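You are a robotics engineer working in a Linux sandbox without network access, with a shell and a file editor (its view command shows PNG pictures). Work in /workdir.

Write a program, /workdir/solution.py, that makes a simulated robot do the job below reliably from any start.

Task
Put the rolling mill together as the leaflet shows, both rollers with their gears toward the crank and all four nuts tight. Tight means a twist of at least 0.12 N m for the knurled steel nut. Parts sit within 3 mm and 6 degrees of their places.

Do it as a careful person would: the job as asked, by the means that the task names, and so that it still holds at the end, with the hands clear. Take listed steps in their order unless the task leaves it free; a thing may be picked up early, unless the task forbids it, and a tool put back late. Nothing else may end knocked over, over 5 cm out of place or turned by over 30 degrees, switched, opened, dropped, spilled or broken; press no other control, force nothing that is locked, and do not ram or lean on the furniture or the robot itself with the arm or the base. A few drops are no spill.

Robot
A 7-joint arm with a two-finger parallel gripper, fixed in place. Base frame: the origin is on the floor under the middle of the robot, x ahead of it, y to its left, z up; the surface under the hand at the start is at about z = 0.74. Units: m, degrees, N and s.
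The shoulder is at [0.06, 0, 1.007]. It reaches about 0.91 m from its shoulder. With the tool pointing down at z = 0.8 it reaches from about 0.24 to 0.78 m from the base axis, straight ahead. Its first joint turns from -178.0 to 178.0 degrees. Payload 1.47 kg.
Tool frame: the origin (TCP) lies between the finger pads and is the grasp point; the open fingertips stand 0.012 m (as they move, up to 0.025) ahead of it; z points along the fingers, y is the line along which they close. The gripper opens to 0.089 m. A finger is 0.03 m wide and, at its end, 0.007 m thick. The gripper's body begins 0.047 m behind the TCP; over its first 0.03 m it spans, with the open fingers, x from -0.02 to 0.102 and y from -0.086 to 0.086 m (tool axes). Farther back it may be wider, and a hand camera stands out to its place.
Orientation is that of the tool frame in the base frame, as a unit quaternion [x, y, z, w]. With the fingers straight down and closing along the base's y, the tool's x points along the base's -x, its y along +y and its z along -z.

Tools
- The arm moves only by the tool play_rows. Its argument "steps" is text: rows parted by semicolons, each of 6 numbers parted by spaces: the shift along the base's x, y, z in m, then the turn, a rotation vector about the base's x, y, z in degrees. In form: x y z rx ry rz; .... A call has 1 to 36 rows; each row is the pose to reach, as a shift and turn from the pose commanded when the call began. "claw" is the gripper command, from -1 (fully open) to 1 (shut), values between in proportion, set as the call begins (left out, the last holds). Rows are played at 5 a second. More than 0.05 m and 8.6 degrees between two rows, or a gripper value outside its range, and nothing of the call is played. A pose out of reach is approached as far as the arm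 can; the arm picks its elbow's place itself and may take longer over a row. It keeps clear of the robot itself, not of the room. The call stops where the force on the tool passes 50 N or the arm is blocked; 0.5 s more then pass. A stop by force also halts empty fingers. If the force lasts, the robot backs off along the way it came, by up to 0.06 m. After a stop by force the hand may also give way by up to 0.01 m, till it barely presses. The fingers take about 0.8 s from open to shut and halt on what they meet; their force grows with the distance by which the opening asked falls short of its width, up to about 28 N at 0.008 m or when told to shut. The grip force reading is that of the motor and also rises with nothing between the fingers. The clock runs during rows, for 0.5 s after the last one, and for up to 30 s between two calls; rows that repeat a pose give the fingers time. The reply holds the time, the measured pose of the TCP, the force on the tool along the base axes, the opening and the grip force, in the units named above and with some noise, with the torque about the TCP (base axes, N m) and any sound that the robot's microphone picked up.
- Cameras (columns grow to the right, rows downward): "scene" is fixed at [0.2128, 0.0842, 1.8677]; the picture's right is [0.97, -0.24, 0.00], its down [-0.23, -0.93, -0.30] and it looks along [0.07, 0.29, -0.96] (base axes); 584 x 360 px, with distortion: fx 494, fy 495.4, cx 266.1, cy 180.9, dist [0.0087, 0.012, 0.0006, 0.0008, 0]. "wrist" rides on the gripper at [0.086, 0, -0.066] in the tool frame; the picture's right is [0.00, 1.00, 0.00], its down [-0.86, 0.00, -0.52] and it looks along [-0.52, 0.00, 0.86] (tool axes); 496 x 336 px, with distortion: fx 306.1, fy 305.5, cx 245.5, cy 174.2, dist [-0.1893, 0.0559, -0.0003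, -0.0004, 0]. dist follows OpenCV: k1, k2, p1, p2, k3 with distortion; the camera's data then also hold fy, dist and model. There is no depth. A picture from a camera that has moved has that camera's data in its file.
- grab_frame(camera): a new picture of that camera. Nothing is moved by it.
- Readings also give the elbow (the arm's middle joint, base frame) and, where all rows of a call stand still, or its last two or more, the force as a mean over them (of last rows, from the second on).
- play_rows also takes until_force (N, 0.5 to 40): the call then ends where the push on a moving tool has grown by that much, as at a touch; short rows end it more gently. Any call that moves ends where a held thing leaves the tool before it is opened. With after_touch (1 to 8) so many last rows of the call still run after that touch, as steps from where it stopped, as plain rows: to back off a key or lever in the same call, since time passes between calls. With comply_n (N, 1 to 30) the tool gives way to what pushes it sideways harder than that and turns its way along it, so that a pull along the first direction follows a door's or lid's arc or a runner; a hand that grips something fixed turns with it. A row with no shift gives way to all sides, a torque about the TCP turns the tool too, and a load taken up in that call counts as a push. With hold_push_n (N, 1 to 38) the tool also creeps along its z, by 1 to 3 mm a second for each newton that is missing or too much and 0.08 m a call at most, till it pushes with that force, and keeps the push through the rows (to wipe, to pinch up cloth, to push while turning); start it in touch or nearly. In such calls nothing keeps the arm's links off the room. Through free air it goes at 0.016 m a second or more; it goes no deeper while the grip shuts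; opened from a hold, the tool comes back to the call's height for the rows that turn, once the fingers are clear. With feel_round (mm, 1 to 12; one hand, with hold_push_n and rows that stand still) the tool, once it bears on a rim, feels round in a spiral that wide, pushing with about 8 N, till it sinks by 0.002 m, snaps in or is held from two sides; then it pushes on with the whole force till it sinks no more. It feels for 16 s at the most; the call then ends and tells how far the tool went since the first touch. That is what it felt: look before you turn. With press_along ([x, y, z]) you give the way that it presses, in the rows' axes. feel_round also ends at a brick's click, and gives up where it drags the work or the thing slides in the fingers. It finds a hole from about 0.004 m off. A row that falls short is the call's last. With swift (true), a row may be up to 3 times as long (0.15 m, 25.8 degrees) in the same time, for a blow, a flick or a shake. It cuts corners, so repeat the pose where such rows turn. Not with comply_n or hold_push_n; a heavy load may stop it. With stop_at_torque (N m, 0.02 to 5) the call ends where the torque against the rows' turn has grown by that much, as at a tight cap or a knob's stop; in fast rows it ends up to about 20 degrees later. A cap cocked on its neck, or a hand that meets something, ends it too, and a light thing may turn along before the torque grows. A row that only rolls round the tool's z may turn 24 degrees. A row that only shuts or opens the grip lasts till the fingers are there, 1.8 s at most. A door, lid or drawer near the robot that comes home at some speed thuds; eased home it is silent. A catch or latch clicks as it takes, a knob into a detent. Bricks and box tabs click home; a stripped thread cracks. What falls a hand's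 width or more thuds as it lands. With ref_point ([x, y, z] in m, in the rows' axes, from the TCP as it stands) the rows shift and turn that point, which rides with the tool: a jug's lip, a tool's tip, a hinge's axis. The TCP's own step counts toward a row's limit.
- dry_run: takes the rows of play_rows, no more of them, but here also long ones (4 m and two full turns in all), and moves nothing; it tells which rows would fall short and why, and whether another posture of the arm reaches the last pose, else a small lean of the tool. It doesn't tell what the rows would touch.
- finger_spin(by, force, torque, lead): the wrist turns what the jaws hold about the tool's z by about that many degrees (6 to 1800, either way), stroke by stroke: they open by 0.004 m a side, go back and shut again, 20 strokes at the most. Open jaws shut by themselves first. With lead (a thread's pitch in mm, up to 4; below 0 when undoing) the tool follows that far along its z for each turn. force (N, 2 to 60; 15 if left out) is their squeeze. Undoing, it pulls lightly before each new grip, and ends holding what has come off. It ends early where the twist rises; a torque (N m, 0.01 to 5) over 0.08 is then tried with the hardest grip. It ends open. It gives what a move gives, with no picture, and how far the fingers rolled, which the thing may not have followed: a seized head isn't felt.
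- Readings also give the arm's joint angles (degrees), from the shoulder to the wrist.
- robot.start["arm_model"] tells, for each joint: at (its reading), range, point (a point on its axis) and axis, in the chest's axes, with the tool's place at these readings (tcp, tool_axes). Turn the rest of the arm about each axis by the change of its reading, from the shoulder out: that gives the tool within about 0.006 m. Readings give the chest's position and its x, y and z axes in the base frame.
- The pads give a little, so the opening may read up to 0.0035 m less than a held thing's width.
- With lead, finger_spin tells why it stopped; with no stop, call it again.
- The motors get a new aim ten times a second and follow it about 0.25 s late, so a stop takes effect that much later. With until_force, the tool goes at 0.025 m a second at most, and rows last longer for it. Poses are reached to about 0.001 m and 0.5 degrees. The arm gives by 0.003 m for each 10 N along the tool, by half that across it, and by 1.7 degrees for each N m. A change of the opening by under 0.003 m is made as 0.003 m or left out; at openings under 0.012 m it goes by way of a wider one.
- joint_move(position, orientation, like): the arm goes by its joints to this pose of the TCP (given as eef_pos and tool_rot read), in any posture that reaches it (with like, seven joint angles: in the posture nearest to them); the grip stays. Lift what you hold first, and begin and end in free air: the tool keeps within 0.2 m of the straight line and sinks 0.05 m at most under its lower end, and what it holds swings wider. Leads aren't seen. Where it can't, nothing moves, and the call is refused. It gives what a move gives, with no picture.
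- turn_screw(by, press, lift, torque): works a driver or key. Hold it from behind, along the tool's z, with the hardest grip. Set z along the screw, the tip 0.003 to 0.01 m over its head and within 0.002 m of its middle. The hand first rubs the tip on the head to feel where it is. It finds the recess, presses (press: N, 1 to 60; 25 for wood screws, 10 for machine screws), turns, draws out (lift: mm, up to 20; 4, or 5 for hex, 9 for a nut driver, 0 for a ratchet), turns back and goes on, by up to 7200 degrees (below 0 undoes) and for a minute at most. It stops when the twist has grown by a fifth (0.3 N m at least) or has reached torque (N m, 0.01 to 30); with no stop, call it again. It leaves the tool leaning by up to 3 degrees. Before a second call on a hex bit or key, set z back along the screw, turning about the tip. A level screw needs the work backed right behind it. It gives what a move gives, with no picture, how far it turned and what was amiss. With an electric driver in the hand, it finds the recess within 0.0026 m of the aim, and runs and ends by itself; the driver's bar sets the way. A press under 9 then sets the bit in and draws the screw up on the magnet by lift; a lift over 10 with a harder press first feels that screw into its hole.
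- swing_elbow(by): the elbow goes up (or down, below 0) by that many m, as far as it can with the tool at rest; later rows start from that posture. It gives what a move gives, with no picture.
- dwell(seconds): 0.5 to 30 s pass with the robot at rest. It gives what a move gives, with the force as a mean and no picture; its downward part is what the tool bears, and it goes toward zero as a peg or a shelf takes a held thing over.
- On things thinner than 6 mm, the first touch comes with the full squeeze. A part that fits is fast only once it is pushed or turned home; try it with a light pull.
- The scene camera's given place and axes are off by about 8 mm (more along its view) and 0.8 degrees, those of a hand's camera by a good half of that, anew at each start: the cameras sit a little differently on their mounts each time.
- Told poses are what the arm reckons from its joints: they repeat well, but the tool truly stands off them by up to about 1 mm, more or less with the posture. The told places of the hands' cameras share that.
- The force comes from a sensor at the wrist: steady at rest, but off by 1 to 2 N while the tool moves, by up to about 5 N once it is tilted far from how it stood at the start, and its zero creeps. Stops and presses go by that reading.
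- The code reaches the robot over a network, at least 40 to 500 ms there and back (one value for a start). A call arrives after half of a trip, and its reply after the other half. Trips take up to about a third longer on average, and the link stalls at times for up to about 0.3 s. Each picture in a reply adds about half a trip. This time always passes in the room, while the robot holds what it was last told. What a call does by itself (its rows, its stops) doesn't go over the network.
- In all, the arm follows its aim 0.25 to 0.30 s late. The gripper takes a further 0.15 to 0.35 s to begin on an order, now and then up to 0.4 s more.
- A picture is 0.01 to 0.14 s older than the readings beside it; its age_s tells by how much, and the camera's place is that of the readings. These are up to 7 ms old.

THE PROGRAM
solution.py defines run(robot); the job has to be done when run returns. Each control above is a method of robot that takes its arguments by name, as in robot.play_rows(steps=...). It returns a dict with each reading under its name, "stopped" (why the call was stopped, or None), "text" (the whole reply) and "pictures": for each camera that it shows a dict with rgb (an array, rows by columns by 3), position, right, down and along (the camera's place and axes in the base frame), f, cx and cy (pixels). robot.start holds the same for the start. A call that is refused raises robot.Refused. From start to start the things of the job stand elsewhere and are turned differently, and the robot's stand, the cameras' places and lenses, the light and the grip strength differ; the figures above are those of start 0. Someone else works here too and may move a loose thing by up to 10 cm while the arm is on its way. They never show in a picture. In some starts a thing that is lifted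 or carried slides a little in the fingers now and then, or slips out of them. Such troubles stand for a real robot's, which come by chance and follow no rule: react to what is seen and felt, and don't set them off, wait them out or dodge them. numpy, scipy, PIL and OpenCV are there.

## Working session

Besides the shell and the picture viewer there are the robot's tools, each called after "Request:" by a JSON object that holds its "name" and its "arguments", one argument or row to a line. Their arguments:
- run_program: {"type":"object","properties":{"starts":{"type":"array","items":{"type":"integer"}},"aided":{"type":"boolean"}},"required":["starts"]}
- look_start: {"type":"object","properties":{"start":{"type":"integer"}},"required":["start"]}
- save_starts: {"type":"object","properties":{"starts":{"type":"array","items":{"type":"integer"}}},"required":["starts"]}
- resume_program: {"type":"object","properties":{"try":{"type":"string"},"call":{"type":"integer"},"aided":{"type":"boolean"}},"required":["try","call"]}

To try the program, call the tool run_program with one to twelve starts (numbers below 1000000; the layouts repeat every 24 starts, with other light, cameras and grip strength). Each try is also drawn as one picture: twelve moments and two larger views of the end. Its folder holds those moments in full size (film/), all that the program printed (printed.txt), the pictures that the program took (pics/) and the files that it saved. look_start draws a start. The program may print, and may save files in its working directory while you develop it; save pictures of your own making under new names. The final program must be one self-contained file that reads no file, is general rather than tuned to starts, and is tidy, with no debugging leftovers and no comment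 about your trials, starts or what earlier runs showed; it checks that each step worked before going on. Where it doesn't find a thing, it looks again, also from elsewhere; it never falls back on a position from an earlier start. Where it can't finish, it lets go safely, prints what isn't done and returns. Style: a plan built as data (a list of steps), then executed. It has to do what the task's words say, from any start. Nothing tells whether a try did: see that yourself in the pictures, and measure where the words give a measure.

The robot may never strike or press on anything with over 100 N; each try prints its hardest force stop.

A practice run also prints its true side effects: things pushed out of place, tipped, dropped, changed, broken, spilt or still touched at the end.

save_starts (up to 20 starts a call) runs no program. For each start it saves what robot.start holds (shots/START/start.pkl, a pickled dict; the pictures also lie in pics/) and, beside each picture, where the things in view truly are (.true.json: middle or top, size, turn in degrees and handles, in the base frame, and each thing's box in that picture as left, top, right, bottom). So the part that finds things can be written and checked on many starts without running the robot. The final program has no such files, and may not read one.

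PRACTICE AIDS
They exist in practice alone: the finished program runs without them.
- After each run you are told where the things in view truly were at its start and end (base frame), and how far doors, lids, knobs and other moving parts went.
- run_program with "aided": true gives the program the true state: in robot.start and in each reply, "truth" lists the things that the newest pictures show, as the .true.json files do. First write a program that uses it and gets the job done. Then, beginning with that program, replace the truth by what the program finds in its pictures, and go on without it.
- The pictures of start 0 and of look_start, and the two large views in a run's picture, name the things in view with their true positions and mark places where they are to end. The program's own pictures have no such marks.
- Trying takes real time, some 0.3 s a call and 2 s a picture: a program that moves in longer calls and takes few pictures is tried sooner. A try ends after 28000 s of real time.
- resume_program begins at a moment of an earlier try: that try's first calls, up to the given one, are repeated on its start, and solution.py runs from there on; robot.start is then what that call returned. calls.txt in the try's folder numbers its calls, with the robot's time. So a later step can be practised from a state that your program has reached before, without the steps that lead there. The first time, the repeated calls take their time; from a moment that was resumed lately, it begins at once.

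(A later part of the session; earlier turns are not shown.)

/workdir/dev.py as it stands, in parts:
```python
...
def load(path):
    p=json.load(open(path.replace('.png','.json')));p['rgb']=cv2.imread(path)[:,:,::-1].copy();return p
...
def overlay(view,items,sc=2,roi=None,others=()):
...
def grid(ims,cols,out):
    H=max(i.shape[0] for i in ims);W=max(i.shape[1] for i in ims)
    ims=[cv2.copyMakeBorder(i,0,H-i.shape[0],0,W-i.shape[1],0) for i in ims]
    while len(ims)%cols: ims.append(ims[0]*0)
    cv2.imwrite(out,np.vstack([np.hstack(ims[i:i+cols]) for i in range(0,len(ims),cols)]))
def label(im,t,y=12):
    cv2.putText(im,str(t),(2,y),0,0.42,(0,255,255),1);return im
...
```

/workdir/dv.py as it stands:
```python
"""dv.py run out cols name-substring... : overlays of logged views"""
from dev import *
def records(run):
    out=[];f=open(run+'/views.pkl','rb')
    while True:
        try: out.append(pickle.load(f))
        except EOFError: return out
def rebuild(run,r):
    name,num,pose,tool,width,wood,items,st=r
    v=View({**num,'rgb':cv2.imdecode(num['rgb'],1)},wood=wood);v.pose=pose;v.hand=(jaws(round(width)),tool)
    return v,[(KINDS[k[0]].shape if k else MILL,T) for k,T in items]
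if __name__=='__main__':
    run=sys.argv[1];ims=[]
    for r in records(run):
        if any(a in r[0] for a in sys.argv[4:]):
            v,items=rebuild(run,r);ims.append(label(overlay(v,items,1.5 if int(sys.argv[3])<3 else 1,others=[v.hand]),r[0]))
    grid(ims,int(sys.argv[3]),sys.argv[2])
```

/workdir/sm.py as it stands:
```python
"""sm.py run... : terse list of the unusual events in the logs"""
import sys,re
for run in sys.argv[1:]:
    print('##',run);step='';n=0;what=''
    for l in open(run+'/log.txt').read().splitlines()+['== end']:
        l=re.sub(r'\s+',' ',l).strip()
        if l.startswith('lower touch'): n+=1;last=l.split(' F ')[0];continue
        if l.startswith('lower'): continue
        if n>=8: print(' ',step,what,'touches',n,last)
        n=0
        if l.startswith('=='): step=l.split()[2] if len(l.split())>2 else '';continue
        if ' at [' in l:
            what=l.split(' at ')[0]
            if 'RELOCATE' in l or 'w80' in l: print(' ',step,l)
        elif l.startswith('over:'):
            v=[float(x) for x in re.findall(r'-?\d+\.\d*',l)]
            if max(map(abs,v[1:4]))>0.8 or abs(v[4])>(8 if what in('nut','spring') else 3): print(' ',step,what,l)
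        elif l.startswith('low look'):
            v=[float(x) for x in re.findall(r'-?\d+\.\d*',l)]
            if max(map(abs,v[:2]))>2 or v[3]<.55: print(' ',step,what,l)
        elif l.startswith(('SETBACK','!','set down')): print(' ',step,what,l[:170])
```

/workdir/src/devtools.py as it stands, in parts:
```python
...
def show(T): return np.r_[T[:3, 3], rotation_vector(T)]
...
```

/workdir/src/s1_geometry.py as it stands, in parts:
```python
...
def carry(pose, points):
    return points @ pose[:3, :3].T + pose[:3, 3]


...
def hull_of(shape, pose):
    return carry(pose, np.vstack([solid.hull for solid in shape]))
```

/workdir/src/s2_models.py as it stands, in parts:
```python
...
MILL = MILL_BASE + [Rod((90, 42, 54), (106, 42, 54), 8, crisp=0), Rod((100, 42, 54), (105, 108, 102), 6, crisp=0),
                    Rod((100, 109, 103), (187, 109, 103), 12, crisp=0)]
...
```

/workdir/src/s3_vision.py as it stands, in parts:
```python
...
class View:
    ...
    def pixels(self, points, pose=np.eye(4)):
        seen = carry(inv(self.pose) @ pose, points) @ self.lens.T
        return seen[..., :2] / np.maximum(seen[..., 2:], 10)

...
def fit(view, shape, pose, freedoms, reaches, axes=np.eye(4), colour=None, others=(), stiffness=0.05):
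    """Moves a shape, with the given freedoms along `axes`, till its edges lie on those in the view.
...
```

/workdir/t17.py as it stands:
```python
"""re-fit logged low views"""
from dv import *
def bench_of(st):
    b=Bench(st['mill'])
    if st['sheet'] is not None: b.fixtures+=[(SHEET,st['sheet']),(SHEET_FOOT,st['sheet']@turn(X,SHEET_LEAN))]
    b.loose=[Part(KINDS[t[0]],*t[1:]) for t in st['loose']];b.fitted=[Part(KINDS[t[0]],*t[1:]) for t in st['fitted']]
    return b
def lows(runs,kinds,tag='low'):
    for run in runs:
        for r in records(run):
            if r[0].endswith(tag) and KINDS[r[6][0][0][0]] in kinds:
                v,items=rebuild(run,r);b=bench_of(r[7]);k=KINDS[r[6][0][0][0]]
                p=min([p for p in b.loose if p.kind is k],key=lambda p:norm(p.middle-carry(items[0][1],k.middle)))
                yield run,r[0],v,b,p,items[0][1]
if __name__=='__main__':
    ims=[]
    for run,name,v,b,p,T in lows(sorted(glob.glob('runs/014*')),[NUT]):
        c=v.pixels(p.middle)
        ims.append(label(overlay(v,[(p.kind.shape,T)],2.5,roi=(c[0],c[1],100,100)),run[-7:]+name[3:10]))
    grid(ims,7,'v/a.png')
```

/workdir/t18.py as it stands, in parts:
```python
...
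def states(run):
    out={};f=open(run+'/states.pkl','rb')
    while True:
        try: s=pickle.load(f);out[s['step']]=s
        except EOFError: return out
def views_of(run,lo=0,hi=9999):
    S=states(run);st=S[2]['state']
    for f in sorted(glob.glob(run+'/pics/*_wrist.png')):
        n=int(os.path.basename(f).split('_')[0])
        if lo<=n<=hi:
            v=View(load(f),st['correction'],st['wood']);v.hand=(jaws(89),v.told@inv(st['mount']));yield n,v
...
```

Request:
{"name": "run_program", "arguments": {
  "starts": [5,6,7,8,9,10,11,25]
}}

```text
start 5: the program ran to its end; ended at 2170 s after 784 calls; force stops 0; side effects: none; picture: runs/015_start5/film.png
truly, at the start (base frame, m): tall bronze bearing middle [0.207, 0.47, 0.753], turned 173.0 degrees; low brass bearing middle [0.462, 0.477, 0.748], turned 16.0 degrees; dark bearing cap middle [0.143, 0.53, 0.749], turned 143.0 degrees; tall bronze bearing middle [0.28, 0.533, 0.753], turned -144.0 degrees; low brass bearing middle [0.379, 0.577, 0.748], turned 48.0 degrees; dark bearing cap middle [0.343, 0.424, 0.749], turned 89.0 degrees; steel roller middle [0.661, 0.131, 0.765], turned 43.0 degrees; steel roller middle [0.713, 0.183, 0.765], turned 43.0 degrees; red spring middle [0.366, 0.508, 0.75], turned 159.0 degrees; red spring middle [0.298, 0.662, 0.75], turned 48.0 degrees; red spring middle [0.266, 0.438, 0.75], turned -62.0 degrees; red spring middle [0.075, 0.496, 0.75], turned 177.0 degrees; green top bridge middle [0.279, 0.318, 0.752], turned -98.0 degrees; small brass gear middle [0.715, 0.0, 0.752], turned -58.0 degrees; small brass gear middle [0.527, 0.258, 0.752], turned 141.0 degrees; large gear with handle middle [0.457, 0.208, 0.766], turned 105.0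 degrees
truly, at the end (base frame, m): tall bronze bearing middle [0.482, 0.32, 0.778], turned 135.0 degrees; low brass bearing middle [0.419, 0.384, 0.819], turned -45.0 degrees; dark bearing cap middle [0.483, 0.32, 0.836], turned 135.0 degrees; tall bronze bearing middle [0.419, 0.383, 0.778], turned 135.0 degrees; low brass bearing middle [0.482, 0.32, 0.819], turned -45.0 degrees; dark bearing cap middle [0.419, 0.384, 0.836], turned -45.0 degrees; steel roller middle [0.454, 0.348, 0.791], turned -138.0 degrees; steel roller middle [0.455, 0.348, 0.827], turned -152.0 degrees; red spring middle [0.398, 0.363, 0.801], turned -29.0 degrees; green top bridge middle [0.451, 0.352, 0.857], turned 135.0 degrees; small brass gear middle [0.483, 0.32, 0.869], turned -13.0 degrees; small brass gear middle [0.419, 0.384, 0.869], turned -143.0 degrees; large gear with handle middle [0.451, 0.352, 0.883], turned 133.0 degrees; knurled steel nut middle [0.461, 0.299, 0.871], turned -58.0 degrees; knurled steel nut middle [0.503, 0.341, 0.871], turned 105.0 degrees; knurled steel nut middle [0.397, 0.362, 0.871], turned 150.0 degrees
spot_mill 0.9065488576889038
spot_mill 0.8442612290382385
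mill [450.38 351.67 739.27   0.     0.   -45.04] share 0.92 views 8 mount [ 1.97 -2.58 -4.17 -0.    0.19  0.07]
mill [450.38 351.71 739.29   0.     0.   -44.94] share 0.88 views 10 mount [ 1.85 -2.27 -4.57  0.05  0.22 -0.06]
parts [2, 1, 1, 2, 2, 2, 2, 4, 4]
The rolling mill is together.

start 6: the program ran to its end; ended at 2317 s after 912 calls; force stops 0; side effects: none; picture: runs/015_start6/film.png
truly, at the start (base frame, m): tall bronze bearing middle [0.323, 0.399, 0.753], turned 12.0 degrees; low brass bearing middle [0.482, 0.137, 0.748], turned 117.0 degrees; dark bearing cap middle [0.585, 0.364, 0.749], turned 174.0 degrees; tall bronze bearing middle [0.768, 0.401, 0.753], turned 108.0 degrees; low brass bearing middle [0.665, 0.245, 0.748], turned -104.0 degrees; dark bearing cap middle [0.512, 0.313, 0.749], turned -12.0 degrees; steel roller middle [0.56, -0.275, 0.765], turned -2.0 degrees; steel roller middle [0.634, -0.275, 0.765], turned -2.0 degrees; red spring middle [0.461, 0.193, 0.75], turned 139.0 degrees; red spring middle [0.569, 0.223, 0.75], turned 145.0 degrees; red spring middle [0.481, -0.031, 0.75], turned 142.0 degrees; red spring middle [0.359, 0.202, 0.75], turned -178.0 degrees; green top bridge middle [0.414, 0.329, 0.752], turned -106.0 degrees; small brass gear middle [0.824, -0.171, 0.752], turned 64.0 degrees; small brass gear middle [0.545, -0.101, 0.752], turned 134.0 degrees; large gear with handle middle [0.65, 0.15, 0.766], turned 171.0 degrees
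truly, at the end (base frame, m): tall bronze bearing middle [0.567, -0.015, 0.778], turned -90.0 degrees; low brass bearing middle [0.567, 0.075, 0.819], turned 90.0 degrees; dark bearing cap middle [0.567, -0.015, 0.836], turned 90.0 degrees; tall bronze bearing middle [0.567, 0.075, 0.778], turned -90.0 degrees; low brass bearing middle [0.567, -0.015, 0.819], turned -90.0 degrees; dark bearing cap middle [0.567, 0.075, 0.836], turned -90.0 degrees; steel roller middle [0.567, 0.024, 0.827], turned 177.0 degrees; steel roller middle [0.567, 0.024, 0.791], turned 179.0 degrees; red spring middle [0.537, 0.074, 0.801], turned 92.0 degrees; green top bridge middle [0.567, 0.03, 0.857], turned -90.0 degrees; small brass gear middle [0.567, -0.015, 0.869], turned -147.0 degrees; small brass gear middle [0.568, 0.075, 0.869], turned 179.0 degrees; large gear with handle middle [0.567, 0.03, 0.883], turned -90.0 degrees; knurled steel nut middle [0.597, -0.015, 0.871], turned 45.0 degrees; knurled steel nut middle [0.537, -0.015, 0.871], turned 135.0 degrees; knurled steel nut middle [0.597, 0.075, 0.871], turned -123.0 degrees
spot_mill 0.7912511229515076
spot_mill 0.7778980731964111
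mill [566.    29.65 739.67  -0.    -0.   -90.15] share 0.89 views 8 mount [-4.25 -1.19 10.81  0.13 -0.07  0.01]
mill [565.93  29.68 739.25   0.     0.   -90.  ] share 0.87 views 10 mount [-4.43 -1.41 10.94  0.09 -0.02 -0.13]
parts [2, 1, 1, 2, 2, 2, 2, 4, 4]
Trying to fit a bearing cap: the arm was stopped: stopped in row 6: the held thing left the tool; the commanded pose is now the measured one.
Trying to fit a bearing cap: the arm was stopped: stopped in row 10: the held thing left the tool; the commanded pose is now the measured one.
Trying to screw on a nut: the arm was stopped: stopped in row 5: the held thing left the tool; the commanded pose is now the measured one.
The rolling mill is together.

start 7: the program ran to its end; ended at 1031 s after 473 calls; force stops 0; side effects: none; picture: runs/015_start7/film.png
truly, at the start (base frame, m): tall bronze bearing middle [0.517, -0.327, 0.753], turned -115.0 degrees; low brass bearing middle [0.489, -0.159, 0.748], turned -147.0 degrees; dark bearing cap middle [0.634, -0.313, 0.749], turned 40.0 degrees; tall bronze bearing middle [0.455, -0.407, 0.753], turned -88.0 degrees; low brass bearing middle [0.44, -0.238, 0.748], turned -118.0 degrees; dark bearing cap middle [0.391, -0.347, 0.749], turned -26.0 degrees; steel roller middle [0.06, -0.661, 0.765], turned -47.0 degrees; steel roller middle [0.113, -0.713, 0.765], turned -47.0 degrees; red spring middle [0.536, -0.248, 0.75], turned -1.0 degrees; red spring middle [0.412, -0.118, 0.75], turned 165.0 degrees; red spring middle [0.314, -0.349, 0.75], turned -9.0 degrees; red spring middle [0.332, -0.146, 0.75], turned -7.0 degrees; green top bridge middle [0.249, -0.271, 0.752], turned -91.0 degrees; small brass gear middle [-0.05,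 -0.747, 0.752], turned -43.0 degrees; small brass gear middle [-0.14, -0.648, 0.752], turned 39.0 degrees; large gear with handle middle [0.15, -0.355, 0.766], turned -23.0 degrees
truly, at the end (base frame, m): tall bronze bearing middle [0.249, -0.482, 0.778], turned -135.0 degrees; low brass bearing middle [0.249, -0.483, 0.819], turned -135.0 degrees; dark bearing cap middle [0.249, -0.482, 0.849], turned 45.0 degrees; tall bronze bearing middle [0.313, -0.419, 0.778], turned -135.0 degrees; low brass bearing middle [0.313, -0.419, 0.819], turned -135.0 degrees; dark bearing cap middle [0.313, -0.419, 0.836], turned -135.0 degrees; steel roller middle [0.276, -0.456, 0.827], turned -43.0 degrees; steel roller middle [0.277, -0.455, 0.791], turned 130.0 degrees; red spring middle [0.292, -0.398, 0.801], turned -24.0 degrees; red spring middle [0.228, -0.461, 0.801], turned 135.0 degrees; red spring middle [0.334, -0.439, 0.801], turned 70.0 degrees; green top bridge middle [0.249, -0.271, 0.752], turned -91.0 degrees; small brass gear middle [-0.14, -0.648, 0.752], turned 39.0 degrees; large gear with handle middle [0.15, -0.355, 0.766], turned -23.0 degrees; knurled steel nut middle [0.211, -0.636, 0.75], turned 59.0 degrees; knurled steel nut middle [-0.015, -0.515, 0.75], turned -133.0 degrees
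spot_mill 0.814240574836731
spot_mill 0.8589308261871338
mill [ 279.61 -450.9   739.52   -0.     -0.   -135.25] share 0.90 views 8 mount [-0.91 -1.68  3.86 -0.18  0.29 -0.45]
mill [ 279.62 -450.93  739.42   -0.     -0.   -135.17] share 0.85 views 10 mount [-0.89 -1.47  3.44 -0.15  0.28 -0.54]
parts [2, 1, 1, 2, 2, 2, 2, 4, 4]
Trying to fit a tall bearing: the jaws did not get the tall bearing.
Trying to fit the bridge: it found no way there; nothing moved.
Trying to fit the bridge: it found no way there; nothing moved.
Trying to fit the bridge: it found no way there; nothing moved.
Trying to fit the bridge: it found no way there; nothing moved.
Not done: fit the bridge; screw on a nut; screw on a nut; screw on a nut; screw on a nut; fit a small gear; fit a small gear; fit the large gear.

start 8: the program ran to its end; ended at 2300 s after 775 calls; force stops 0; side effects: none; picture: runs/015_start8/film.png
truly, at the start (base frame, m): tall bronze bearing middle [0.267, 0.509, 0.753], turned -1.0 degrees; low brass bearing middle [0.202, 0.416, 0.748], turned -128.0 degrees; dark bearing cap middle [0.22, 0.584, 0.749], turned 96.0 degrees; tall bronze bearing middle [0.547, 0.556, 0.753], turned 70.0 degrees; low brass bearing middle [0.371, 0.515, 0.748], turned 51.0 degrees; dark bearing cap middle [0.394, 0.67, 0.749], turned 142.0 degrees; steel roller middle [0.696, 0.237, 0.765], turned 43.0 degrees; steel roller middle [0.749, 0.289, 0.765], turned 43.0 degrees; red spring middle [0.452, 0.57, 0.75], turned 148.0 degrees; red spring middle [0.148, 0.65, 0.75], turned 97.0 degrees; red spring middle [0.295, 0.686, 0.75], turned -51.0 degrees; red spring middle [0.232, 0.703, 0.75], turned 98.0 degrees; green top bridge middle [0.36, 0.375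, 0.752], turned -110.0 degrees; small brass gear middle [0.546, 0.144, 0.752], turned 127.0 degrees; small brass gear middle [0.659, 0.063, 0.752], turned 51.0 degrees; large gear with handle middle [0.566, 0.347, 0.766], turned 78.0 degrees
truly, at the end (base frame, m): tall bronze bearing middle [0.517, 0.426, 0.778], turned -45.0 degrees; low brass bearing middle [0.518, 0.427, 0.819], turned 135.0 degrees; dark bearing cap middle [0.518, 0.426, 0.836], turned 135.0 degrees; tall bronze bearing middle [0.454, 0.49, 0.778], turned 135.0 degrees; low brass bearing middle [0.454, 0.49, 0.819], turned -45.0 degrees; dark bearing cap middle [0.454, 0.49, 0.836], turned 135.0 degrees; steel roller middle [0.489, 0.455, 0.791], turned -136.0 degrees; steel roller middle [0.489, 0.455, 0.827], turned -135.0 degrees; red spring middle [0.432, 0.468, 0.801], turned 39.0 degrees; green top bridge middle [0.485, 0.458, 0.857], turned -45.0 degrees; small brass gear middle [0.453, 0.49, 0.869], turned 156.0 degrees; small brass gear middle [0.517, 0.426, 0.869], turned 96.0 degrees; large gear with handle middle [0.485, 0.458, 0.883], turned 135.0 degrees; knurled steel nut middle [0.433, 0.468, 0.871], turned 166.0 degrees; knurled steel nut middle [0.539, 0.447, 0.871], turned 135.0 degrees; knurled steel nut middle [0.496, 0.405, 0.871], turned -165.0 degrees
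spot_mill 0.8567163348197937
spot_mill 0.8443706631660461
mill [484.26 458.2  739.45   0.     0.   -45.17] share 0.91 views 8 mount [ 0.89 -2.29 -1.63 -0.31  0.42  0.62]
mill [484.16 458.22 739.44   0.     0.   -44.95] share 0.83 views 10 mount [ 0.65 -2.32 -1.52 -0.32  0.49  0.43]
parts [2, 1, 1, 2, 2, 2, 2, 4, 4]
Trying to fit a low bearing: the jaws did not get the low bearing.
The rolling mill is together.

start 9: the program ran to its end; ended at 2441 s after 1001 calls; force stops 0; side effects: none; picture: runs/015_start9/film.png
truly, at the start (base frame, m): tall bronze bearing middle [0.086, 0.445, 0.753], turned -33.0 degrees; low brass bearing middle [0.355, 0.626, 0.748], turned 46.0 degrees; dark bearing cap middle [0.144, 0.346, 0.749], turned 46.0 degrees; tall bronze bearing middle [0.133, 0.551, 0.753], turned 84.0 degrees; low brass bearing middle [0.34, 0.524, 0.748], turned 0.0 degrees; dark bearing cap middle [0.251, 0.567, 0.749], turned 24.0 degrees; steel roller middle [0.696, 0.096, 0.765], turned 43.0 degrees; steel roller middle [0.749, 0.148, 0.765], turned 43.0 degrees; red spring middle [0.443, 0.518, 0.75], turned 158.0 degrees; red spring middle [0.52, 0.399, 0.75], turned 12.0 degrees; red spring middle [0.194, 0.278, 0.75], turned -45.0 degrees; red spring middle [0.412, 0.208, 0.75], turned 77.0 degrees; green top bridge middle [0.261, 0.362, 0.752], turned -66.0 degrees; small brass gear middle [0.743, -0.034, 0.752], turned -40.0 degrees; small brass gear middle [0.642, 0.017, 0.752], turned 4.0 degrees; large gear with handle middle [0.382, 0.268, 0.766], turned 39.0 degrees
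truly, at the end (base frame, m): tall bronze bearing middle [0.518, 0.285, 0.778], turned -45.0 degrees; low brass bearing middle [0.518, 0.285, 0.819], turned -45.0 degrees; dark bearing cap middle [0.454, 0.349, 0.836], turned -45.0 degrees; tall bronze bearing middle [0.454, 0.349, 0.778], turned 135.0 degrees; low brass bearing middle [0.455, 0.348, 0.819], turned -45.0 degrees; dark bearing cap middle [0.518, 0.285, 0.836], turned -45.0 degrees; steel roller middle [0.489, 0.314, 0.827], turned -138.0 degrees; steel roller middle [0.489, 0.314, 0.791], turned -138.0 degrees; red spring middle [0.433, 0.327, 0.801], turned 134.0 degrees; green top bridge middle [0.486, 0.317, 0.857], turned 135.0 degrees; small brass gear middle [0.518, 0.286, 0.869], turned 6.0 degrees; small brass gear middle [0.454, 0.349, 0.869], turned 47.0 degrees; large gear with handle middle [0.486, 0.317, 0.883], turned -49.0 degrees; knurled steel nut middle [0.433, 0.327, 0.871], turned 148.0 degrees; knurled steel nut middle [0.496, 0.263, 0.871], turned -45.0 degrees; knurled steel nut middle [0.539, 0.306, 0.871], turned -121.0 degrees
spot_mill 0.8494157195091248
spot_mill 0.8362134099006653
mill [486.23 316.58 738.62   0.     0.   -44.7 ] share 0.87 views 8 mount [-4.74 -1.42  4.25  0.28 -0.04  0.05]
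mill [486.29 316.71 737.93   0.     0.   -45.05] share 0.84 views 10 mount [-3.78 -2.16  4.13  0.17 -0.26  0.34]
parts [2, 1, 1, 2, 2, 2, 2, 4, 4]
Trying to fit a tall bearing: the tall bearing does not go down to its seat.
The rolling mill is together.

start 10: the program ran to its end; ended at 3151 s after 956 calls; force stops 0; side effects: none; picture: runs/015_start10/film.png
truly, at the start (base frame, m): tall bronze bearing middle [0.209, 0.384, 0.753], turned -122.0 degrees; low brass bearing middle [0.33, 0.582, 0.748], turned -76.0 degrees; dark bearing cap middle [0.325, 0.4, 0.749], turned -126.0 degrees; tall bronze bearing middle [0.498, 0.567, 0.753], turned 89.0 degrees; low brass bearing middle [0.222, 0.593, 0.748], turned -43.0 degrees; dark bearing cap middle [0.181, 0.745, 0.749], turned 176.0 degrees; steel roller middle [0.696, 0.237, 0.765], turned 43.0 degrees; steel roller middle [0.749, 0.289, 0.765], turned 43.0 degrees; red spring middle [0.206, 0.457, 0.75], turned -157.0 degrees; red spring middle [0.095, 0.551, 0.75], turned -26.0 degrees; red spring middle [0.368, 0.508, 0.75], turned 129.0 degrees; red spring middle [0.438, 0.518, 0.75], turned 85.0 degrees; green top bridge middle [0.457, 0.194, 0.752], turned 135.0 degrees; small brass gear middle [0.612, 0.41, 0.752], turned 135.0 degrees; small brass gear middle [0.493, 0.301, 0.752], turned 114.0 degrees; large gear with handle middle [0.387, 0.444, 0.766], turned 54.0 degrees
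truly, at the end (base frame, m): tall bronze bearing middle [0.518, 0.426, 0.778], turned 135.0 degrees; low brass bearing middle [0.454, 0.489, 0.819], turned -45.0 degrees; dark bearing cap middle [0.454, 0.489, 0.836], turned 135.0 degrees; tall bronze bearing middle [0.454, 0.49, 0.778], turned 135.0 degrees; low brass bearing middle [0.518, 0.426, 0.819], turned -45.0 degrees; dark bearing cap middle [0.517, 0.426, 0.836], turned 135.0 degrees; steel roller middle [0.49, 0.453, 0.827], turned -138.0 degrees; steel roller middle [0.489, 0.455, 0.791], turned -135.0 degrees; red spring middle [0.433, 0.469, 0.801], turned 159.0 degrees; green top bridge middle [0.486, 0.458, 0.857], turned -45.0 degrees; small brass gear middle [0.518, 0.427, 0.869], turned 30.0 degrees; small brass gear middle [0.454, 0.49, 0.869], turned 129.0 degrees; large gear with handle middle [0.486, 0.458, 0.883], turned 135.0 degrees; knurled steel nut middle [0.475, 0.511, 0.871], turned -44.0 degrees; knurled steel nut middle [0.496, 0.405, 0.871], turned -69.0 degrees; knurled steel nut middle [0.539, 0.447, 0.871], turned 138.0 degrees
spot_mill 0.832899808883667
spot_mill 0.8401170969009399
mill [485.93 457.98 739.96   0.     0.   -44.5 ] share 0.82 views 8 mount [-2.49  3.72 -4.89 -0.46 -0.13 -0.63]
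mill [485.9  458.15 739.96   0.     0.   -44.99] share 0.74 views 10 mount [-1.3   3.86 -5.25 -0.45 -0.4  -0.21]
parts [2, 1, 1, 2, 2, 2, 2, 4, 4]
Trying to fit a tall bearing: the jaws did not get the tall bearing.
Trying to screw on a nut: the nut does not get tight.
Trying to screw on a nut: the nut does not get tight.
Trying to fit a small gear: the small gear does not go down to its seat.
The rolling mill is together.

start 11: the program ran to its end; ended at 2161 s after 834 calls; force stops 0; side effects: none; picture: runs/015_start11/film.png
truly, at the start (base frame, m): tall bronze bearing middle [0.723, 0.372, 0.753], turned 137.0 degrees; low brass bearing middle [0.554, 0.269, 0.748], turned -75.0 degrees; dark bearing cap middle [0.415, 0.24, 0.749], turned -61.0 degrees; tall bronze bearing middle [0.641, 0.252, 0.753], turned -148.0 degrees; low brass bearing middle [0.611, 0.132, 0.748], turned -43.0 degrees; dark bearing cap middle [0.486, 0.357, 0.749], turned -17.0 degrees; steel roller middle [0.51, -0.325, 0.765], turned -2.0 degrees; steel roller middle [0.584, -0.325, 0.765], turned -2.0 degrees; red spring middle [0.564, 0.219, 0.75], turned 7.0 degrees; red spring middle [0.335, -0.053, 0.75], turned 102.0 degrees; red spring middle [0.594, 0.07, 0.75], turned -172.0 degrees; red spring middle [0.547, 0.148, 0.75], turned 55.0 degrees; green top bridge middle [0.38, 0.125, 0.752], turned -141.0 degrees; small brass gear middle [0.616, -0.089, 0.752], turned -165.0 degrees; small brass gear middle [0.35, -0.253, 0.752], turned 13.0 degrees; large gear with handle middle [0.5, -0.152, 0.766], turned 110.0 degrees
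truly, at the end (base frame, m): tall bronze bearing middle [0.518, -0.065, 0.778], turned 91.0 degrees; low brass bearing middle [0.518, -0.065, 0.819], turned -90.0 degrees; dark bearing cap middle [0.518, 0.024, 0.836], turned -90.0 degrees; tall bronze bearing middle [0.518, 0.025, 0.778], turned -90.0 degrees; low brass bearing middle [0.518, 0.025, 0.819], turned -90.0 degrees; dark bearing cap middle [0.518, -0.065, 0.836], turned -90.0 degrees; steel roller middle [0.518, -0.026, 0.791], turned 178.0 degrees; steel roller middle [0.518, -0.026, 0.827], turned 177.0 degrees; red spring middle [0.487, 0.025, 0.801], turned 116.0 degrees; green top bridge middle [0.517, -0.02, 0.857], turned 90.0 degrees; small brass gear middle [0.518, 0.024, 0.869], turned 134.0 degrees; small brass gear middle [0.517, -0.065, 0.869], turned 58.0 degrees; large gear with handle middle [0.518, -0.021, 0.883], turned 90.0 degrees; knurled steel nut middle [0.487, 0.025, 0.871], turned -2.0 degrees; knurled steel nut middle [0.547, -0.065, 0.871], turned 94.0 degrees; knurled steel nut middle [0.547, 0.025, 0.871], turned -90.0 degrees
spot_mill 0.8892397284507751
spot_mill 0.923553466796875
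mill [517.09 -21.47 739.75  -0.    -0.   -90.2 ] share 0.86 views 8 mount [-0.56  0.29 -0.37 -0.79 -0.51  0.59]
mill [517.07 -21.46 739.45  -0.    -0.   -90.08] share 0.85 views 10 mount [-0.7   0.16 -0.28 -0.8  -0.47  0.47]
parts [2, 1, 1, 2, 2, 2, 2, 4, 5]
Trying to fit the bridge: the bridge does not go down to its seat.
The rolling mill is together.

start 25: the program ran to its end; ended at 1866 s after 716 calls; force stops 0; side effects: none; picture: runs/015_start25/film.png
truly, at the start (base frame, m): tall bronze bearing middle [0.126, 0.39, 0.753], turned 24.0 degrees; low brass bearing middle [0.304, 0.303, 0.748], turned -53.0 degrees; dark bearing cap middle [0.088, 0.501, 0.749], turned 2.0 degrees; tall bronze bearing middle [0.419, 0.479, 0.753], turned 37.0 degrees; low brass bearing middle [0.505, 0.495, 0.748], turned -140.0 degrees; dark bearing cap middle [0.189, 0.441, 0.749], turned -177.0 degrees; steel roller middle [0.696, 0.096, 0.765], turned 43.0 degrees; steel roller middle [0.749, 0.148, 0.765], turned 43.0 degrees; red spring middle [0.384, 0.353, 0.75], turned 39.0 degrees; red spring middle [0.302, 0.377, 0.75], turned 140.0 degrees; red spring middle [0.437, 0.389, 0.75], turned 102.0 degrees; red spring middle [0.221, 0.31, 0.75], turned -44.0 degrees; green top bridge middle [0.385, 0.162, 0.752], turned -132.0 degrees; small brass gear middle [0.627, 0.339, 0.752], turned -64.0 degrees; small brass gear middle [0.511, 0.195, 0.752], turned 172.0 degrees; large gear with handle middle [0.52, 0.047, 0.766], turned -180.0 degrees
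truly, at the end (base frame, m): tall bronze bearing middle [0.518, 0.284, 0.778], turned -45.0 degrees; low brass bearing middle [0.517, 0.285, 0.819], turned -45.0 degrees; dark bearing cap middle [0.517, 0.285, 0.836], turned -45.0 degrees; tall bronze bearing middle [0.454, 0.349, 0.778], turned -45.0 degrees; low brass bearing middle [0.454, 0.349, 0.819], turned 135.0 degrees; dark bearing cap middle [0.454, 0.348, 0.836], turned 135.0 degrees; steel roller middle [0.489, 0.313, 0.827], turned -139.0 degrees; steel roller middle [0.489, 0.313, 0.791], turned -136.0 degrees; red spring middle [0.475, 0.37, 0.801], turned 27.0 degrees; green top bridge middle [0.486, 0.317, 0.857], turned 135.0 degrees; small brass gear middle [0.511, 0.195, 0.752], turned 172.0 degrees; large gear with handle middle [0.52, 0.047, 0.766], turned -180.0 degrees; knurled steel nut middle [0.475, 0.369, 0.871], turned 135.0 degrees; knurled steel nut middle [0.539, 0.306, 0.871], turned -133.0 degrees; knurled steel nut middle [0.433, 0.327, 0.871], turned 150.0 degrees; knurled steel nut middle [0.51, 0.273, 0.867], turned -19.0 degrees
spot_mill 0.5
spot_mill 0.7423474788665771
spot_mill 0.8491743803024292
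mill [484.94 317.13 739.79   0.     0.   -44.88] share 0.85 views 8 mount [ 0.94 -2.35 -6.08 -0.32  0.29  0.05]
mill [484.89 317.19 739.89   0.     0.   -44.9 ] share 0.82 views 10 mount [ 0.99 -2.18 -6.39 -0.31  0.28  0.05]
parts [2, 1, 1, 2, 2, 2, 2, 4, 4]
Trying to screw on a nut: the arm was stopped: stopped in row 7: the held thing left the tool; the commanded pose is now the measured one.
Trying to screw on a nut: the nut does not get tight.
Trying to screw on a nut: the nut does not get tight.
Trying to screw on a nut: the nut does not get tight.
Not done: screw on a nut; fit a small gear; fit a small gear; fit the large gear.
```

```bash
cd /workdir && cp -r src src_v3 && python sm.py runs/015_start{6,7,25} | sed 's/; the commanded pose is now the measured one//; s/the arm was stopped: //' | cut -c1-150
```

```text
## runs/015_start6
  3 tall bearing over: w 19.9 slid [ 1.4 -0. 1.06] turn 2.3 share 0.55
  4 roller low look [-2.74 0.02 0. ] score 0.84
  11 roller over: w 34.3 slid [ 0.6 -0. 1.16] turn 2.6 share 0.41
  12 bearing cap ! 361 play_rows stopped in row 6: the held thing left the tool []
  12 bearing cap SETBACK stopped in row 6: the held thing left the tool
  13 bearing cap ! 441 play_rows stopped in row 10: the held thing left the tool []
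  13 bearing cap SETBACK stopped in row 10: the held thing left the tool
  15 nut ! 553 play_rows stopped in row 5: the held thing left the tool []
  15 nut SETBACK stopped in row 5: the held thing left the tool
  16 nut over: w 20.4 slid [0.68 0. 0.86] turn 3.4 share 0.55
  17 nut at [ 138. -216. 11.] RELOCATE w21/29 lean 15/15
  17 nut set down h -0.8
  18 nut over: w 20.4 slid [-0.74 -0. -0.7 ] turn -8.3 share 0.79
  20 small gear touches 11 lower touch h 1.4 entry 26
## runs/015_start7
  2 tall bearing touches 12 lower touch h 65.0 entry 79
  3 tall bearing SETBACK the jaws did not get the tall bearing
  14 bridge SETBACK it found no way there; nothing moved
  14 bridge SETBACK it found no way there; nothing moved
  14 bridge SETBACK it found no way there; nothing moved
  14 bridge SETBACK it found no way there; nothing moved
## runs/015_start25
  16 nut at [137. 142. 11.] RELOCATE w21/29 lean 6/6
  16 nut set down h -0.2
  18 nut ! 618 play_rows stopped in row 7: the held thing left the tool []
  18 nut SETBACK stopped in row 7: the held thing left the tool
  18 nut ! 693 finger_spin the grip shut on nothing []
  18 nut ! 694 finger_spin the jaws are shut, and hold nothing []
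  18 nut ! 695 finger_spin the jaws are shut, and hold nothing []
  18 nut ! 696 finger_spin the jaws are shut, and hold nothing []
  18 nut SETBACK the nut does not get tight
  18 nut ! 703 finger_spin the jaws are shut, and hold nothing []
  18 nut ! 704 finger_spin the jaws are shut, and hold nothing []
  18 nut ! 705 finger_spin the jaws are shut, and hold nothing []
  18 nut ! 706 finger_spin the jaws are shut, and hold nothing []
  18 nut SETBACK the nut does not get tight
  18 nut ! 713 finger_spin the jaws are shut, and hold nothing []
  18 nut ! 714 finger_spin the jaws are shut, and hold nothing []
  18 nut ! 715 finger_spin the jaws are shut, and hold nothing []
  18 nut ! 716 finger_spin the jaws are shut, and hold nothing []
  18 nut SETBACK the nut does not get tight
```

```bash
cd /workdir && python sm.py runs/015_start{5,8,9,10,11} | grep -v finger_spin | cut -c1-130; for a in "6 361" "6 441" "6 553" "25 618"; do set -- $a; grep -B7 -A1 "! $2 " runs/015_start$1/log.txt | grep -v 'pic\|SETB' | cut -c1-110; echo; done
```

```text
## runs/015_start5
  3 tall bearing touches 12 lower touch h 64.5 entry 79
  16 nut over: w 20.4 slid [0.73 0. 0.86] turn 2.8 share 0.82
  18 nut over: w 20.4 slid [ 0.1 -0. -0.07] turn -8.3 share 0.64
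  20 small gear over: w 17.5 slid [-0.18 -0. 0. ] turn -4.0 share 0.63
## runs/015_start8
  6 spring touches 13 lower touch h 50.7 entry 65
  9 low bearing SETBACK the jaws did not get the low bearing
  15 nut over: w 20.5 slid [-2.1 0. -1.87] turn -14.5 share 0.46
## runs/015_start9
  2 tall bearing touches 37 lower touch h 64.5 entry 79
  2 tall bearing SETBACK the tall bearing does not go down to its seat
  2 tall bearing set down h 0.7
  2 tall bearing touches 12 lower touch h 64.1 entry 79
  8 spring touches 14 lower touch h 62.4 entry 77
  10 low bearing touches 15 lower touch h 1.0 entry 60
  12 bearing cap touches 21 lower touch h 14.1 entry 29
  15 nut at [123. 54. 11.] RELOCATE w31/40 lean 15/8
  15 nut set down h 0.5
  15 nut at [ 11. -232. 11.] RELOCATE w21/29 lean 15/15
  15 nut set down h -0.2
  18 nut over: w 20.4 slid [ 0.78 -0. 0.98] turn 4.1 share 0.62
  19 small gear over: w 17.6 slid [-0.11 -0. 0.05] turn -3.5 share 0.53
  20 small gear over: w 18.0 slid [-0.15 -0. 0.02] turn -3.8 share 0.49
## runs/015_start10
  2 tall bearing SETBACK the jaws did not get the tall bearing
  11 roller low look [-2.21 -1.88 0. ] score 0.88
  14 bridge touches 19 lower touch h 1.1 entry 26
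  15 nut SETBACK the nut does not get tight
  15 nut SETBACK the nut does not get tight
  16 nut low look [2.34 0.07 0. ] score 0.53
  19 small gear touches 45 lower touch h 7.3 entry 26
  19 small gear SETBACK the small gear does not go down to its seat
  19 small gear set down h 0.8
  21 large gear over: w 16.0 slid [ 0.71 -0. 0.74] turn 3.9 share 0.55
## runs/015_start11
  3 tall bearing over: w 19.9 slid [ 1.29 -0. 1.07] turn 1.1 share 0.50
  4 roller low look [-2.69 0.13 0. ] score 0.89
  13 bearing cap over: w 19.9 slid [ 1.49 -0. 1.35] turn 0.6 share 0.60
  14 bridge over: w 37.9 slid [ 0.85 -0. 1.02] turn -3.3 share 0.39
  14 bridge touches 36 lower touch h 6.7 entry 26
  14 bridge SETBACK the bridge does not go down to its seat
  14 bridge set down h 5.1
  15 nut over: w 20.4 slid [ 0.84 -0. 0.81] turn -0.4 share 0.46
travel 0 J [ 35.   -5.3  -0.2 141.7  -0.2  12.5   0.3] dJ 0 err [ 0.26 -0.21  0.1   0.08  0.14  0.1 ]
bearing cap at [-283.  -55.    9.] direct w20/28 lean 0/0
travel 0 J [ 33.2  16.2   1.6 100.6  -0.4  63.1 -42.6] dJ 2 err [-0.07 -0.2   0.04  0.09  0.07 -0.18]
 low look [-0.11  0.23  0.  ] score 0.96
 gripped w 19.9 F [-0.4   0.27  0.28] in hand [-0.3   0.13  0.89] share 0.75
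      ! 361 play_rows stopped in row 6: the held thing left the tool; the commanded pose is now the measured o

travel 0 J [ 31.2  10.1   3.6 122.9  -2.3  15.9   1.7] dJ 4 err [ 0.46 -0.62 -0.12 -0.12  0.19 -0.17]
bearing cap at [-334.   18.    9.] direct w20/28 lean 0/0
travel 0 J [ 33.9  35.4   1.3  72.2  -0.9  72.6 -49.2] dJ 1 err [ 0.2  -0.33 -0.16  0.08 -0.09 -0.32]
 low look [-0.26  0.2   0.  ] score 0.94
 gripped w 19.9 F [-0.68 -0.1  -0.04] in hand [-0.18  0.17  0.1 ] share 0.67
      ! 441 play_rows stopped in row 10: the held thing left the tool; the commanded pose is now the measured 

travel 0 J [ -19.7  -29.1   -1.9  153.4   36.2   57.8 -104.2] dJ 2 err [-0.34  0.46 -0.03  0.09  0.19 -0.28]
nut at [  15. -158.   11.] direct w21/29 lean 30/60
travel 3 J [  0.6   3.5  10.  117.2 -10.9  87.8 162.2] dJ 10 err [-0.38  0.11  0.27 -0.13  0.09  0.  ]
 low look [ 0.47 -0.16  0.  ] score 0.87
 gripped w 20.4 F [-0.93  1.59 -0.41] in hand [-0.61  0.19  0.3 ] share 0.48
      ! 553 play_rows stopped in row 5: the held thing left the tool; the commanded pose is now the measured o

travel 0 J [ -2.6   1.8  -1.9 133.   -0.2  14.    0.3] dJ 2 err [-0.4  -1.44 -0.38 -0.02  0.24  0.08]
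nut at [ 375. -142.   11.] direct w21/29 lean 60/30
travel 6 J [ -25.3   53.1    0.1   56.9   49.2  105.7 -125. ] dJ 0 err [-0.18  0.08 -0.31  0.02  0.2  -0.18]
 low look [ 0.35 -0.43  0.  ] score 0.86
 gripped w 20.3 F [-1.12  0.02  1.7 ] in hand [-0.09 -0.17 -0.11] share 0.41
      ! 618 play_rows stopped in row 7: the held thing left the tool; the commanded pose is now the measured o
```

```bash
cd /workdir
grep -A14 "! 618 " runs/015_start25/log.txt | grep -v travel | cut -c1-120 | tail -3; grep -v 'travel\|pic\|!' runs/015_start25/log.txt | awk '/SETBACK the arm/{f=1} f' | head -12 | cut -c1-130; grep -v 'travel\|pic' runs/015_start7/log.txt | awk '/step 13/{f=1} f' | head -14 | cut -c1-130; python - <<'E'
from dv import *
ims=[]
for run,keys in (('runs/015_start25',['dbg_18_']),('runs/015_start7',['dbg_13_'])):
    R=[r for r in records(run) if any(k in r[0] for k in keys)]
    print([r[0][7:] for r in R])
    R=R[2:7] if '25' in run else R[3:6]
    for r in R:
        v,items=rebuild(run,r);c=v.pixels(hull_of(*items[0]).mean(0));ims.append(label(overlay(v,items[:1],1.6,roi=(c[0],c[1],220,200)),r[0]))
grid(ims,4,'v/a.png')
E
```

```text
  SETBACK the arm was stopped: stopped in row 7: the held thing left the tool; the commanded pose is now the measured on
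   pic dbg_18_091_trouble
   pic dbg_18_092_check
  SETBACK the arm was stopped: stopped in row 7: the held thing left the tool; the commanded pose is now the measured one
nut at [ 268. -163.   11.] direct w21/29 lean 45/45
 low look [ 0.59 -0.61  0.  ] score 0.58
 gripped w 20.8 F [-1.86  1.03  0.53] in hand [ 0.13 -0.17  0.4 ] share 0.11
 over: w 20.3 slid [0.34 0.   0.34] turn -0.7 share 0.34
 mill seen [-0.26  0.03] share 0.68
  lower free h -0.7 entry 5 F [-0.4 -1.9  3.6] aim [0. 0.] off [-0.36  0.11]
  spin 340.0 dz -1.9 w 0.0 stopped: the grip shut on nothing
  spin 0.0 dz -1.9 w 0.0 stopped: the jaws are shut, and hold nothing
  spin 0.0 dz -1.9 w 0.0 stopped: the jaws are shut, and hold nothing
  spin 0.0 dz -1.9 w 0.0 stopped: the jaws are shut, and hold nothing
  SETBACK the nut does not get tight
== step 13 fit a bearing cap call 418 clock 930.5 real 711
bearing cap at [-347.  153.    9.] direct w20/28 lean 0/0
 low look [0.03 0.37 0.  ] score 0.87
 gripped w 20.1 F [ 0.63 -0.1   0.94] in hand [-0.2   0.33 -0.12] share 0.45
 over: w 20.1 slid [ 0.08 -0.    0.08] turn 0.1 share 0.71
 mill seen [-0.05 -0.03] share 0.74
  lower free h 5.8 entry 29 F [ 0.8 -0.6 -1.6] aim [0. 0.] off [0.47 0.19]
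  lower touch h 0.5 entry 29 F [ 0.5 -0.6 -1.7] aim [0. 0.] off [ 0.07 -0.01]
== step 14 fit the bridge call 450 clock 996.6 real 739
bridge at [-104. -149.   12.] direct w38/49 lean 0/0
  SETBACK it found no way there; nothing moved
bridge at [-104. -149.   12.] direct w38/49 lean 0/0
  SETBACK it found no way there; nothing moved
bridge at [-104. -149.   12.] direct w38/49 lean 0/0
['089_low', '090_grip', '091_trouble', '092_check', '093_check', '094_check', '095_low', '096_grip', '097_over', '098_check', '099_check', '100_check']
['059_low', '060_grip', '061_over', '062_check', '063_check', '064_check']
```

View /workdir/v/a.png

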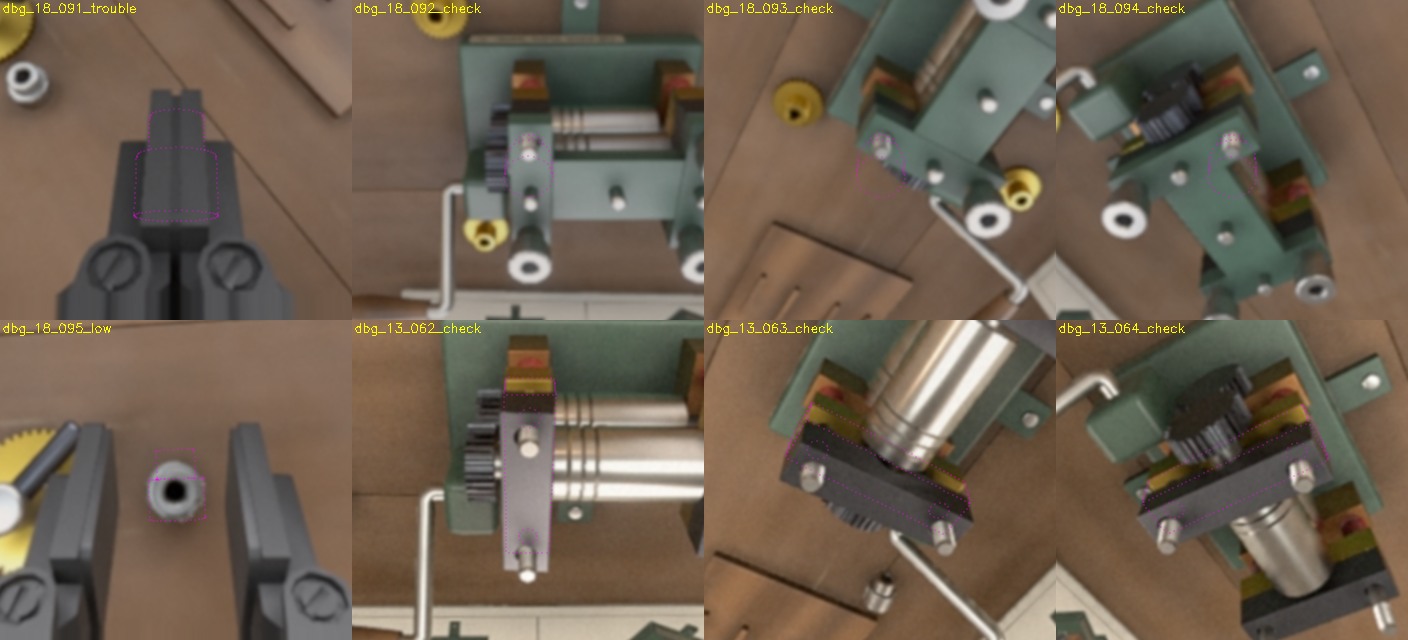

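```bash
cd /workdir && f(){ grep -v 'travel\|pic' runs/015_start$1/log.txt | awk "/step $2 /{f=1;next} /== step/{f=0} f" | sed 's/  */ /g; s/entry.* aim/aim/' | cut -c1-100; }; f 7 11; echo; f 10 15 | head -18; echo; f 10 19 | awk '{print $1,$2,$3,$4}' | uniq -c | sed -n '1,60p' | awk '{printf "%s:%s ", $1,$5}'; echo; f 10 19 | grep -v lower; grep -n -B1 -A1 'joint_move' runs/015_start7/calls.txt | tail -4
```

```text
roller at [305. -7. 25.] direct w35/45 lean 0/0
 low look [ 0.52 -0.31 0. ] score 0.83
 gripped w 34.6 F [ 0.93 -0.13 0.5 ] in hand [-0.72 0.39 0.36] share 0.38
 over: w 34.6 slid [-0.09 -0. 0.15] turn 1.3 share 0.57
 mill seen [-0.34 -1.37] share 0.83
 lower touch h 0.5 aim [0. 0.] off [-0.31 0.11]

nut at [ 5. -115. 11.] direct w21/29 lean 30/60
 low look [1.69 0.85 0. ] score 0.68
 gripped w 20.3 F [ 0.09 0.34 -0.28] in hand [-0.04 -0.01 0.08] share 0.59
 over: w 20.3 slid [ 0.23 -0. 0.23] turn -2.5 share 0.61
 mill seen [-0.19 -0. ] share 0.95
 lower touch h -0.1 aim [0. 0.] off [-0.35 -0.44]
 spin 1070.0 dz -1.7 w 31.6 strokes: 7
 spin 1070.0 dz -3.0 w 31.6 strokes: 7
 spin 831.0 dz -4.4 w 31.6 strokes: 7
 spin 790.0 dz -4.9 w 32.0 strokes: 6
 SETBACK the nut does not get tight
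 spin 694.0 dz -0.3 w 31.6 strokes: 8
 spin 720.0 dz -0.5 w 31.6 strokes: 6
 spin 781.0 dz -1.4 w 31.6 strokes: 9
 spin 970.0 dz -2.1 w 32.0 strokes: 6
 SETBACK the nut does not get tight
 spin 724.0 dz -0.1 w 31.6 strokes: 9
 spin 688.0 dz -1.2 w 31.6 strokes: 9

1:[123. 1:0.08 1:F 1:slid 1:0.67 1:11.7 4:11.4 3:11.3 2:11.2 1:9.8 1:10.1 1:10.5 1:11.2 1:10.6 1:9.3 1:8.5 1:8.6 1:8.9 1:6.9 1:6.6 1:5.1 1:5.6 1:6.3 1:6.4 1:4.9 1:6.2 1:6.5 1:5.3 1:5.9 1:6.5 1:6.6 1:5.2 1:7.0 1:6.9 1:6.0 1:7.5 1:5.7 1:6.0 1:6.4 1:5.0 1:8.7 1:7.3 1:6.8 1:5.6 1:7.2 1:6.9 1:5.6 1:7.5 1:7.1 1:6.4 1:8.0 1:5.5 1:7.1 1:6.9 1:5.7 1:7.3 1:gear 1:0.8 1:[ 1:0.16 
small gear at [123. 56. 12.] direct w17/25 lean 15/15
 low look [0.33 0.08 0. ] score 0.82
 gripped w 17.9 F [-1.29 2.23 -1.64] in hand [ 0.43 -0.01 -0.13] share 0.24
 over: w 17.9 slid [-0.02 -0. -0.01] turn -0.6 share 0.59
 mill seen [ 0.67 -0.1 ] share 0.70
 SETBACK the small gear does not go down to its seat
 set down h 0.8
small gear at [ 116. -106. 12.] direct w17/25 lean 0/0
 low look [1.49 0.16 0. ] score 0.86
 gripped w 17.5 F [-2.02 1.74 -1.48] in hand [-0.04 -0.01 -0. ] share 0.58
 over: w 17.5 slid [-0.08 0. -0.05] turn -0.5 share 0.54
 mill seen [ 1.5 -0.08] share 0.60
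--
466-466 1026.3 s play_rows
467:467 1027.2 s joint_move
468-468 1027.4 s grab_frame
```

```bash
cd /workdir && cat > t26.py <<'E'
from t18 import *
ims=[]
for s in map(int,sys.argv[1:]):
    run=glob.glob(f'runs/01[45]_start{s}')[0];S=states(run);st=S[2]['state'];M=st['mill']
    V=[(n,v) for n,v in views_of(run,0,S[1]['calls']+1)][-8:]
    fs=sorted(glob.glob(run+'/pics/*_wrist.json'))
    print(s,'age',[json.load(open(f)).get('age_s') for f in fs[2:12]], 'wood',st['wood'])
    for n,v in V:
        T,sh=fit(v,MILL,M,'xyc',(3,2,1.5),others=[v.hand]);T6,sh6=fit(v,MILL,M,'xyzabc',(3,2,1.5,1.5),others=[v.hand])
        print('  ',n,show(inv(M)@T)[[0,1,5]],'%.2f'%sh,show(inv(M)@T6),'%.2f'%sh6)
    if s==10:
        for n,v in V[1:7:2]:
            c=v.pixels(carry(M,np.array([0,0,70.])));ims.append(label(overlay(v,[(MILL,M)],2.2,roi=(c[0],c[1],260,260)),n))
grid(ims,3,'v/a.png')
E
python t26.py 10 9 5
```

```text
10 age [0.089, 0.112, 0.12, 0.102, 0.092, 0.094, 0.119, 0.106, 0.114, 0.111] wood [110.99  87.39  69.12]
   0 [ 0.6   0.51 -0.17] 0.93 [ 0.82  0.15  1.06  0.22 -0.15 -0.19] 0.90
   4 [-0.08 -0.28  0.01] 0.73 [-0.08 -0.49  1.13 -0.16  0.01 -0.02] 0.77
   8 [ 0.13  0.29 -0.13] 0.90 [ 0.31  0.07  0.33 -0.06 -0.19 -0.13] 0.90
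   11 [ 0.06  0.38 -0.04] 0.79 [ 0.14  0.33  0.39 -0.06 -0.11 -0.04] 0.79
   13 [ 0.18 -0.36 -0.02] 0.79 [ 0.48 -0.69  0.32 -0.22 -0.16 -0.05] 0.79
   16 [-0.07  0.05 -0.01] 0.91 [ 0.08  0.34  0.69  0.01 -0.23 -0.02] 0.91
   18 [ 0.48 -0.02 -0.07] 0.90 [ 0.68 -0.13  0.14 -0.1  -0.13 -0.06] 0.91
   21 [ 0.08  0.27 -0.  ] 0.77 [ 0.29  0.47  1.42  0.11 -0.14 -0.01] 0.82
9 age [0.106, 0.112, 0.118, 0.114, 0.121, 0.104, 0.114, 0.1, 0.118, 0.106] wood [101.27  79.32  58.99]
   4 [-0.28  0.2   0.16] 0.91 [-0.18  0.11  1.2  -0.07  0.02  0.09] 0.94
   7 [ 0.06  0.22 -0.04] 0.89 [ 0.21 -0.02  0.64 -0.02 -0.22 -0.03] 0.90
   9 [-0.15  0.06  0.06] 0.85 [-0.15  0.02  0.48 -0.04 -0.09  0.05] 0.86
   11 [-0.3  -0.09 -0.03] 0.84 [-0.1  -0.35  0.43 -0.17 -0.1  -0.06] 0.85
   14 [ 0.04 -0.12  0.05] 0.89 [ 0.05  0.1   0.68  0.   -0.08  0.02] 0.91
   16 [ 0.07 -0.1   0.02] 0.96 [0.1  0.05 0.37 0.01 0.04 0.04] 0.96
   18 [-0.35  0.65  0.16] 0.86 [-0.31  0.81  1.24  0.16  0.03  0.13] 0.89
   21 [ 0.38 -0.31 -0.08] 0.93 [ 0.4  -0.19 -0.2   0.1  -0.05 -0.07] 0.93
5 age [0.028, 0.033, 0.038, 0.047, 0.028, 0.053, 0.042, 0.029, 0.047, 0.042] wood [110.7   85.63  64.35]
   4 [-0.11  0.01 -0.01] 0.90 [-0.19  0.1   0.84  0.04  0.06 -0.  ] 0.90
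   7 [ 0.04 -0.08  0.03] 0.93 [-0.16 -0.31  0.1  -0.12  0.11  0.05] 0.92
   9 [-0.03 -0.04  0.02] 0.89 [-0.32 -0.08  0.23 -0.04  0.16  0.01] 0.93
   11 [-0.14 -0.15  0.01] 0.85 [-0.25 -0.23  0.84 -0.07  0.11  0.02] 0.85
   14 [ 0.23 -0.08  0.03] 0.93 [ 0.05  0.15  0.38  0.05  0.08 -0.01] 0.92
   16 [ 0.05  0.08 -0.02] 0.92 [ 0.1   0.36  0.71 -0.    0.1   0.01] 0.94
   19 [-0.31 -0.13  0.06] 0.93 [-0.4  -0.1   0.5   0.02  0.07  0.06] 0.93
   21 [0.02 0.05 0.03] 0.92 [ 0.16  0.03  0.4  -0.02 -0.01  0.03] 0.93
```

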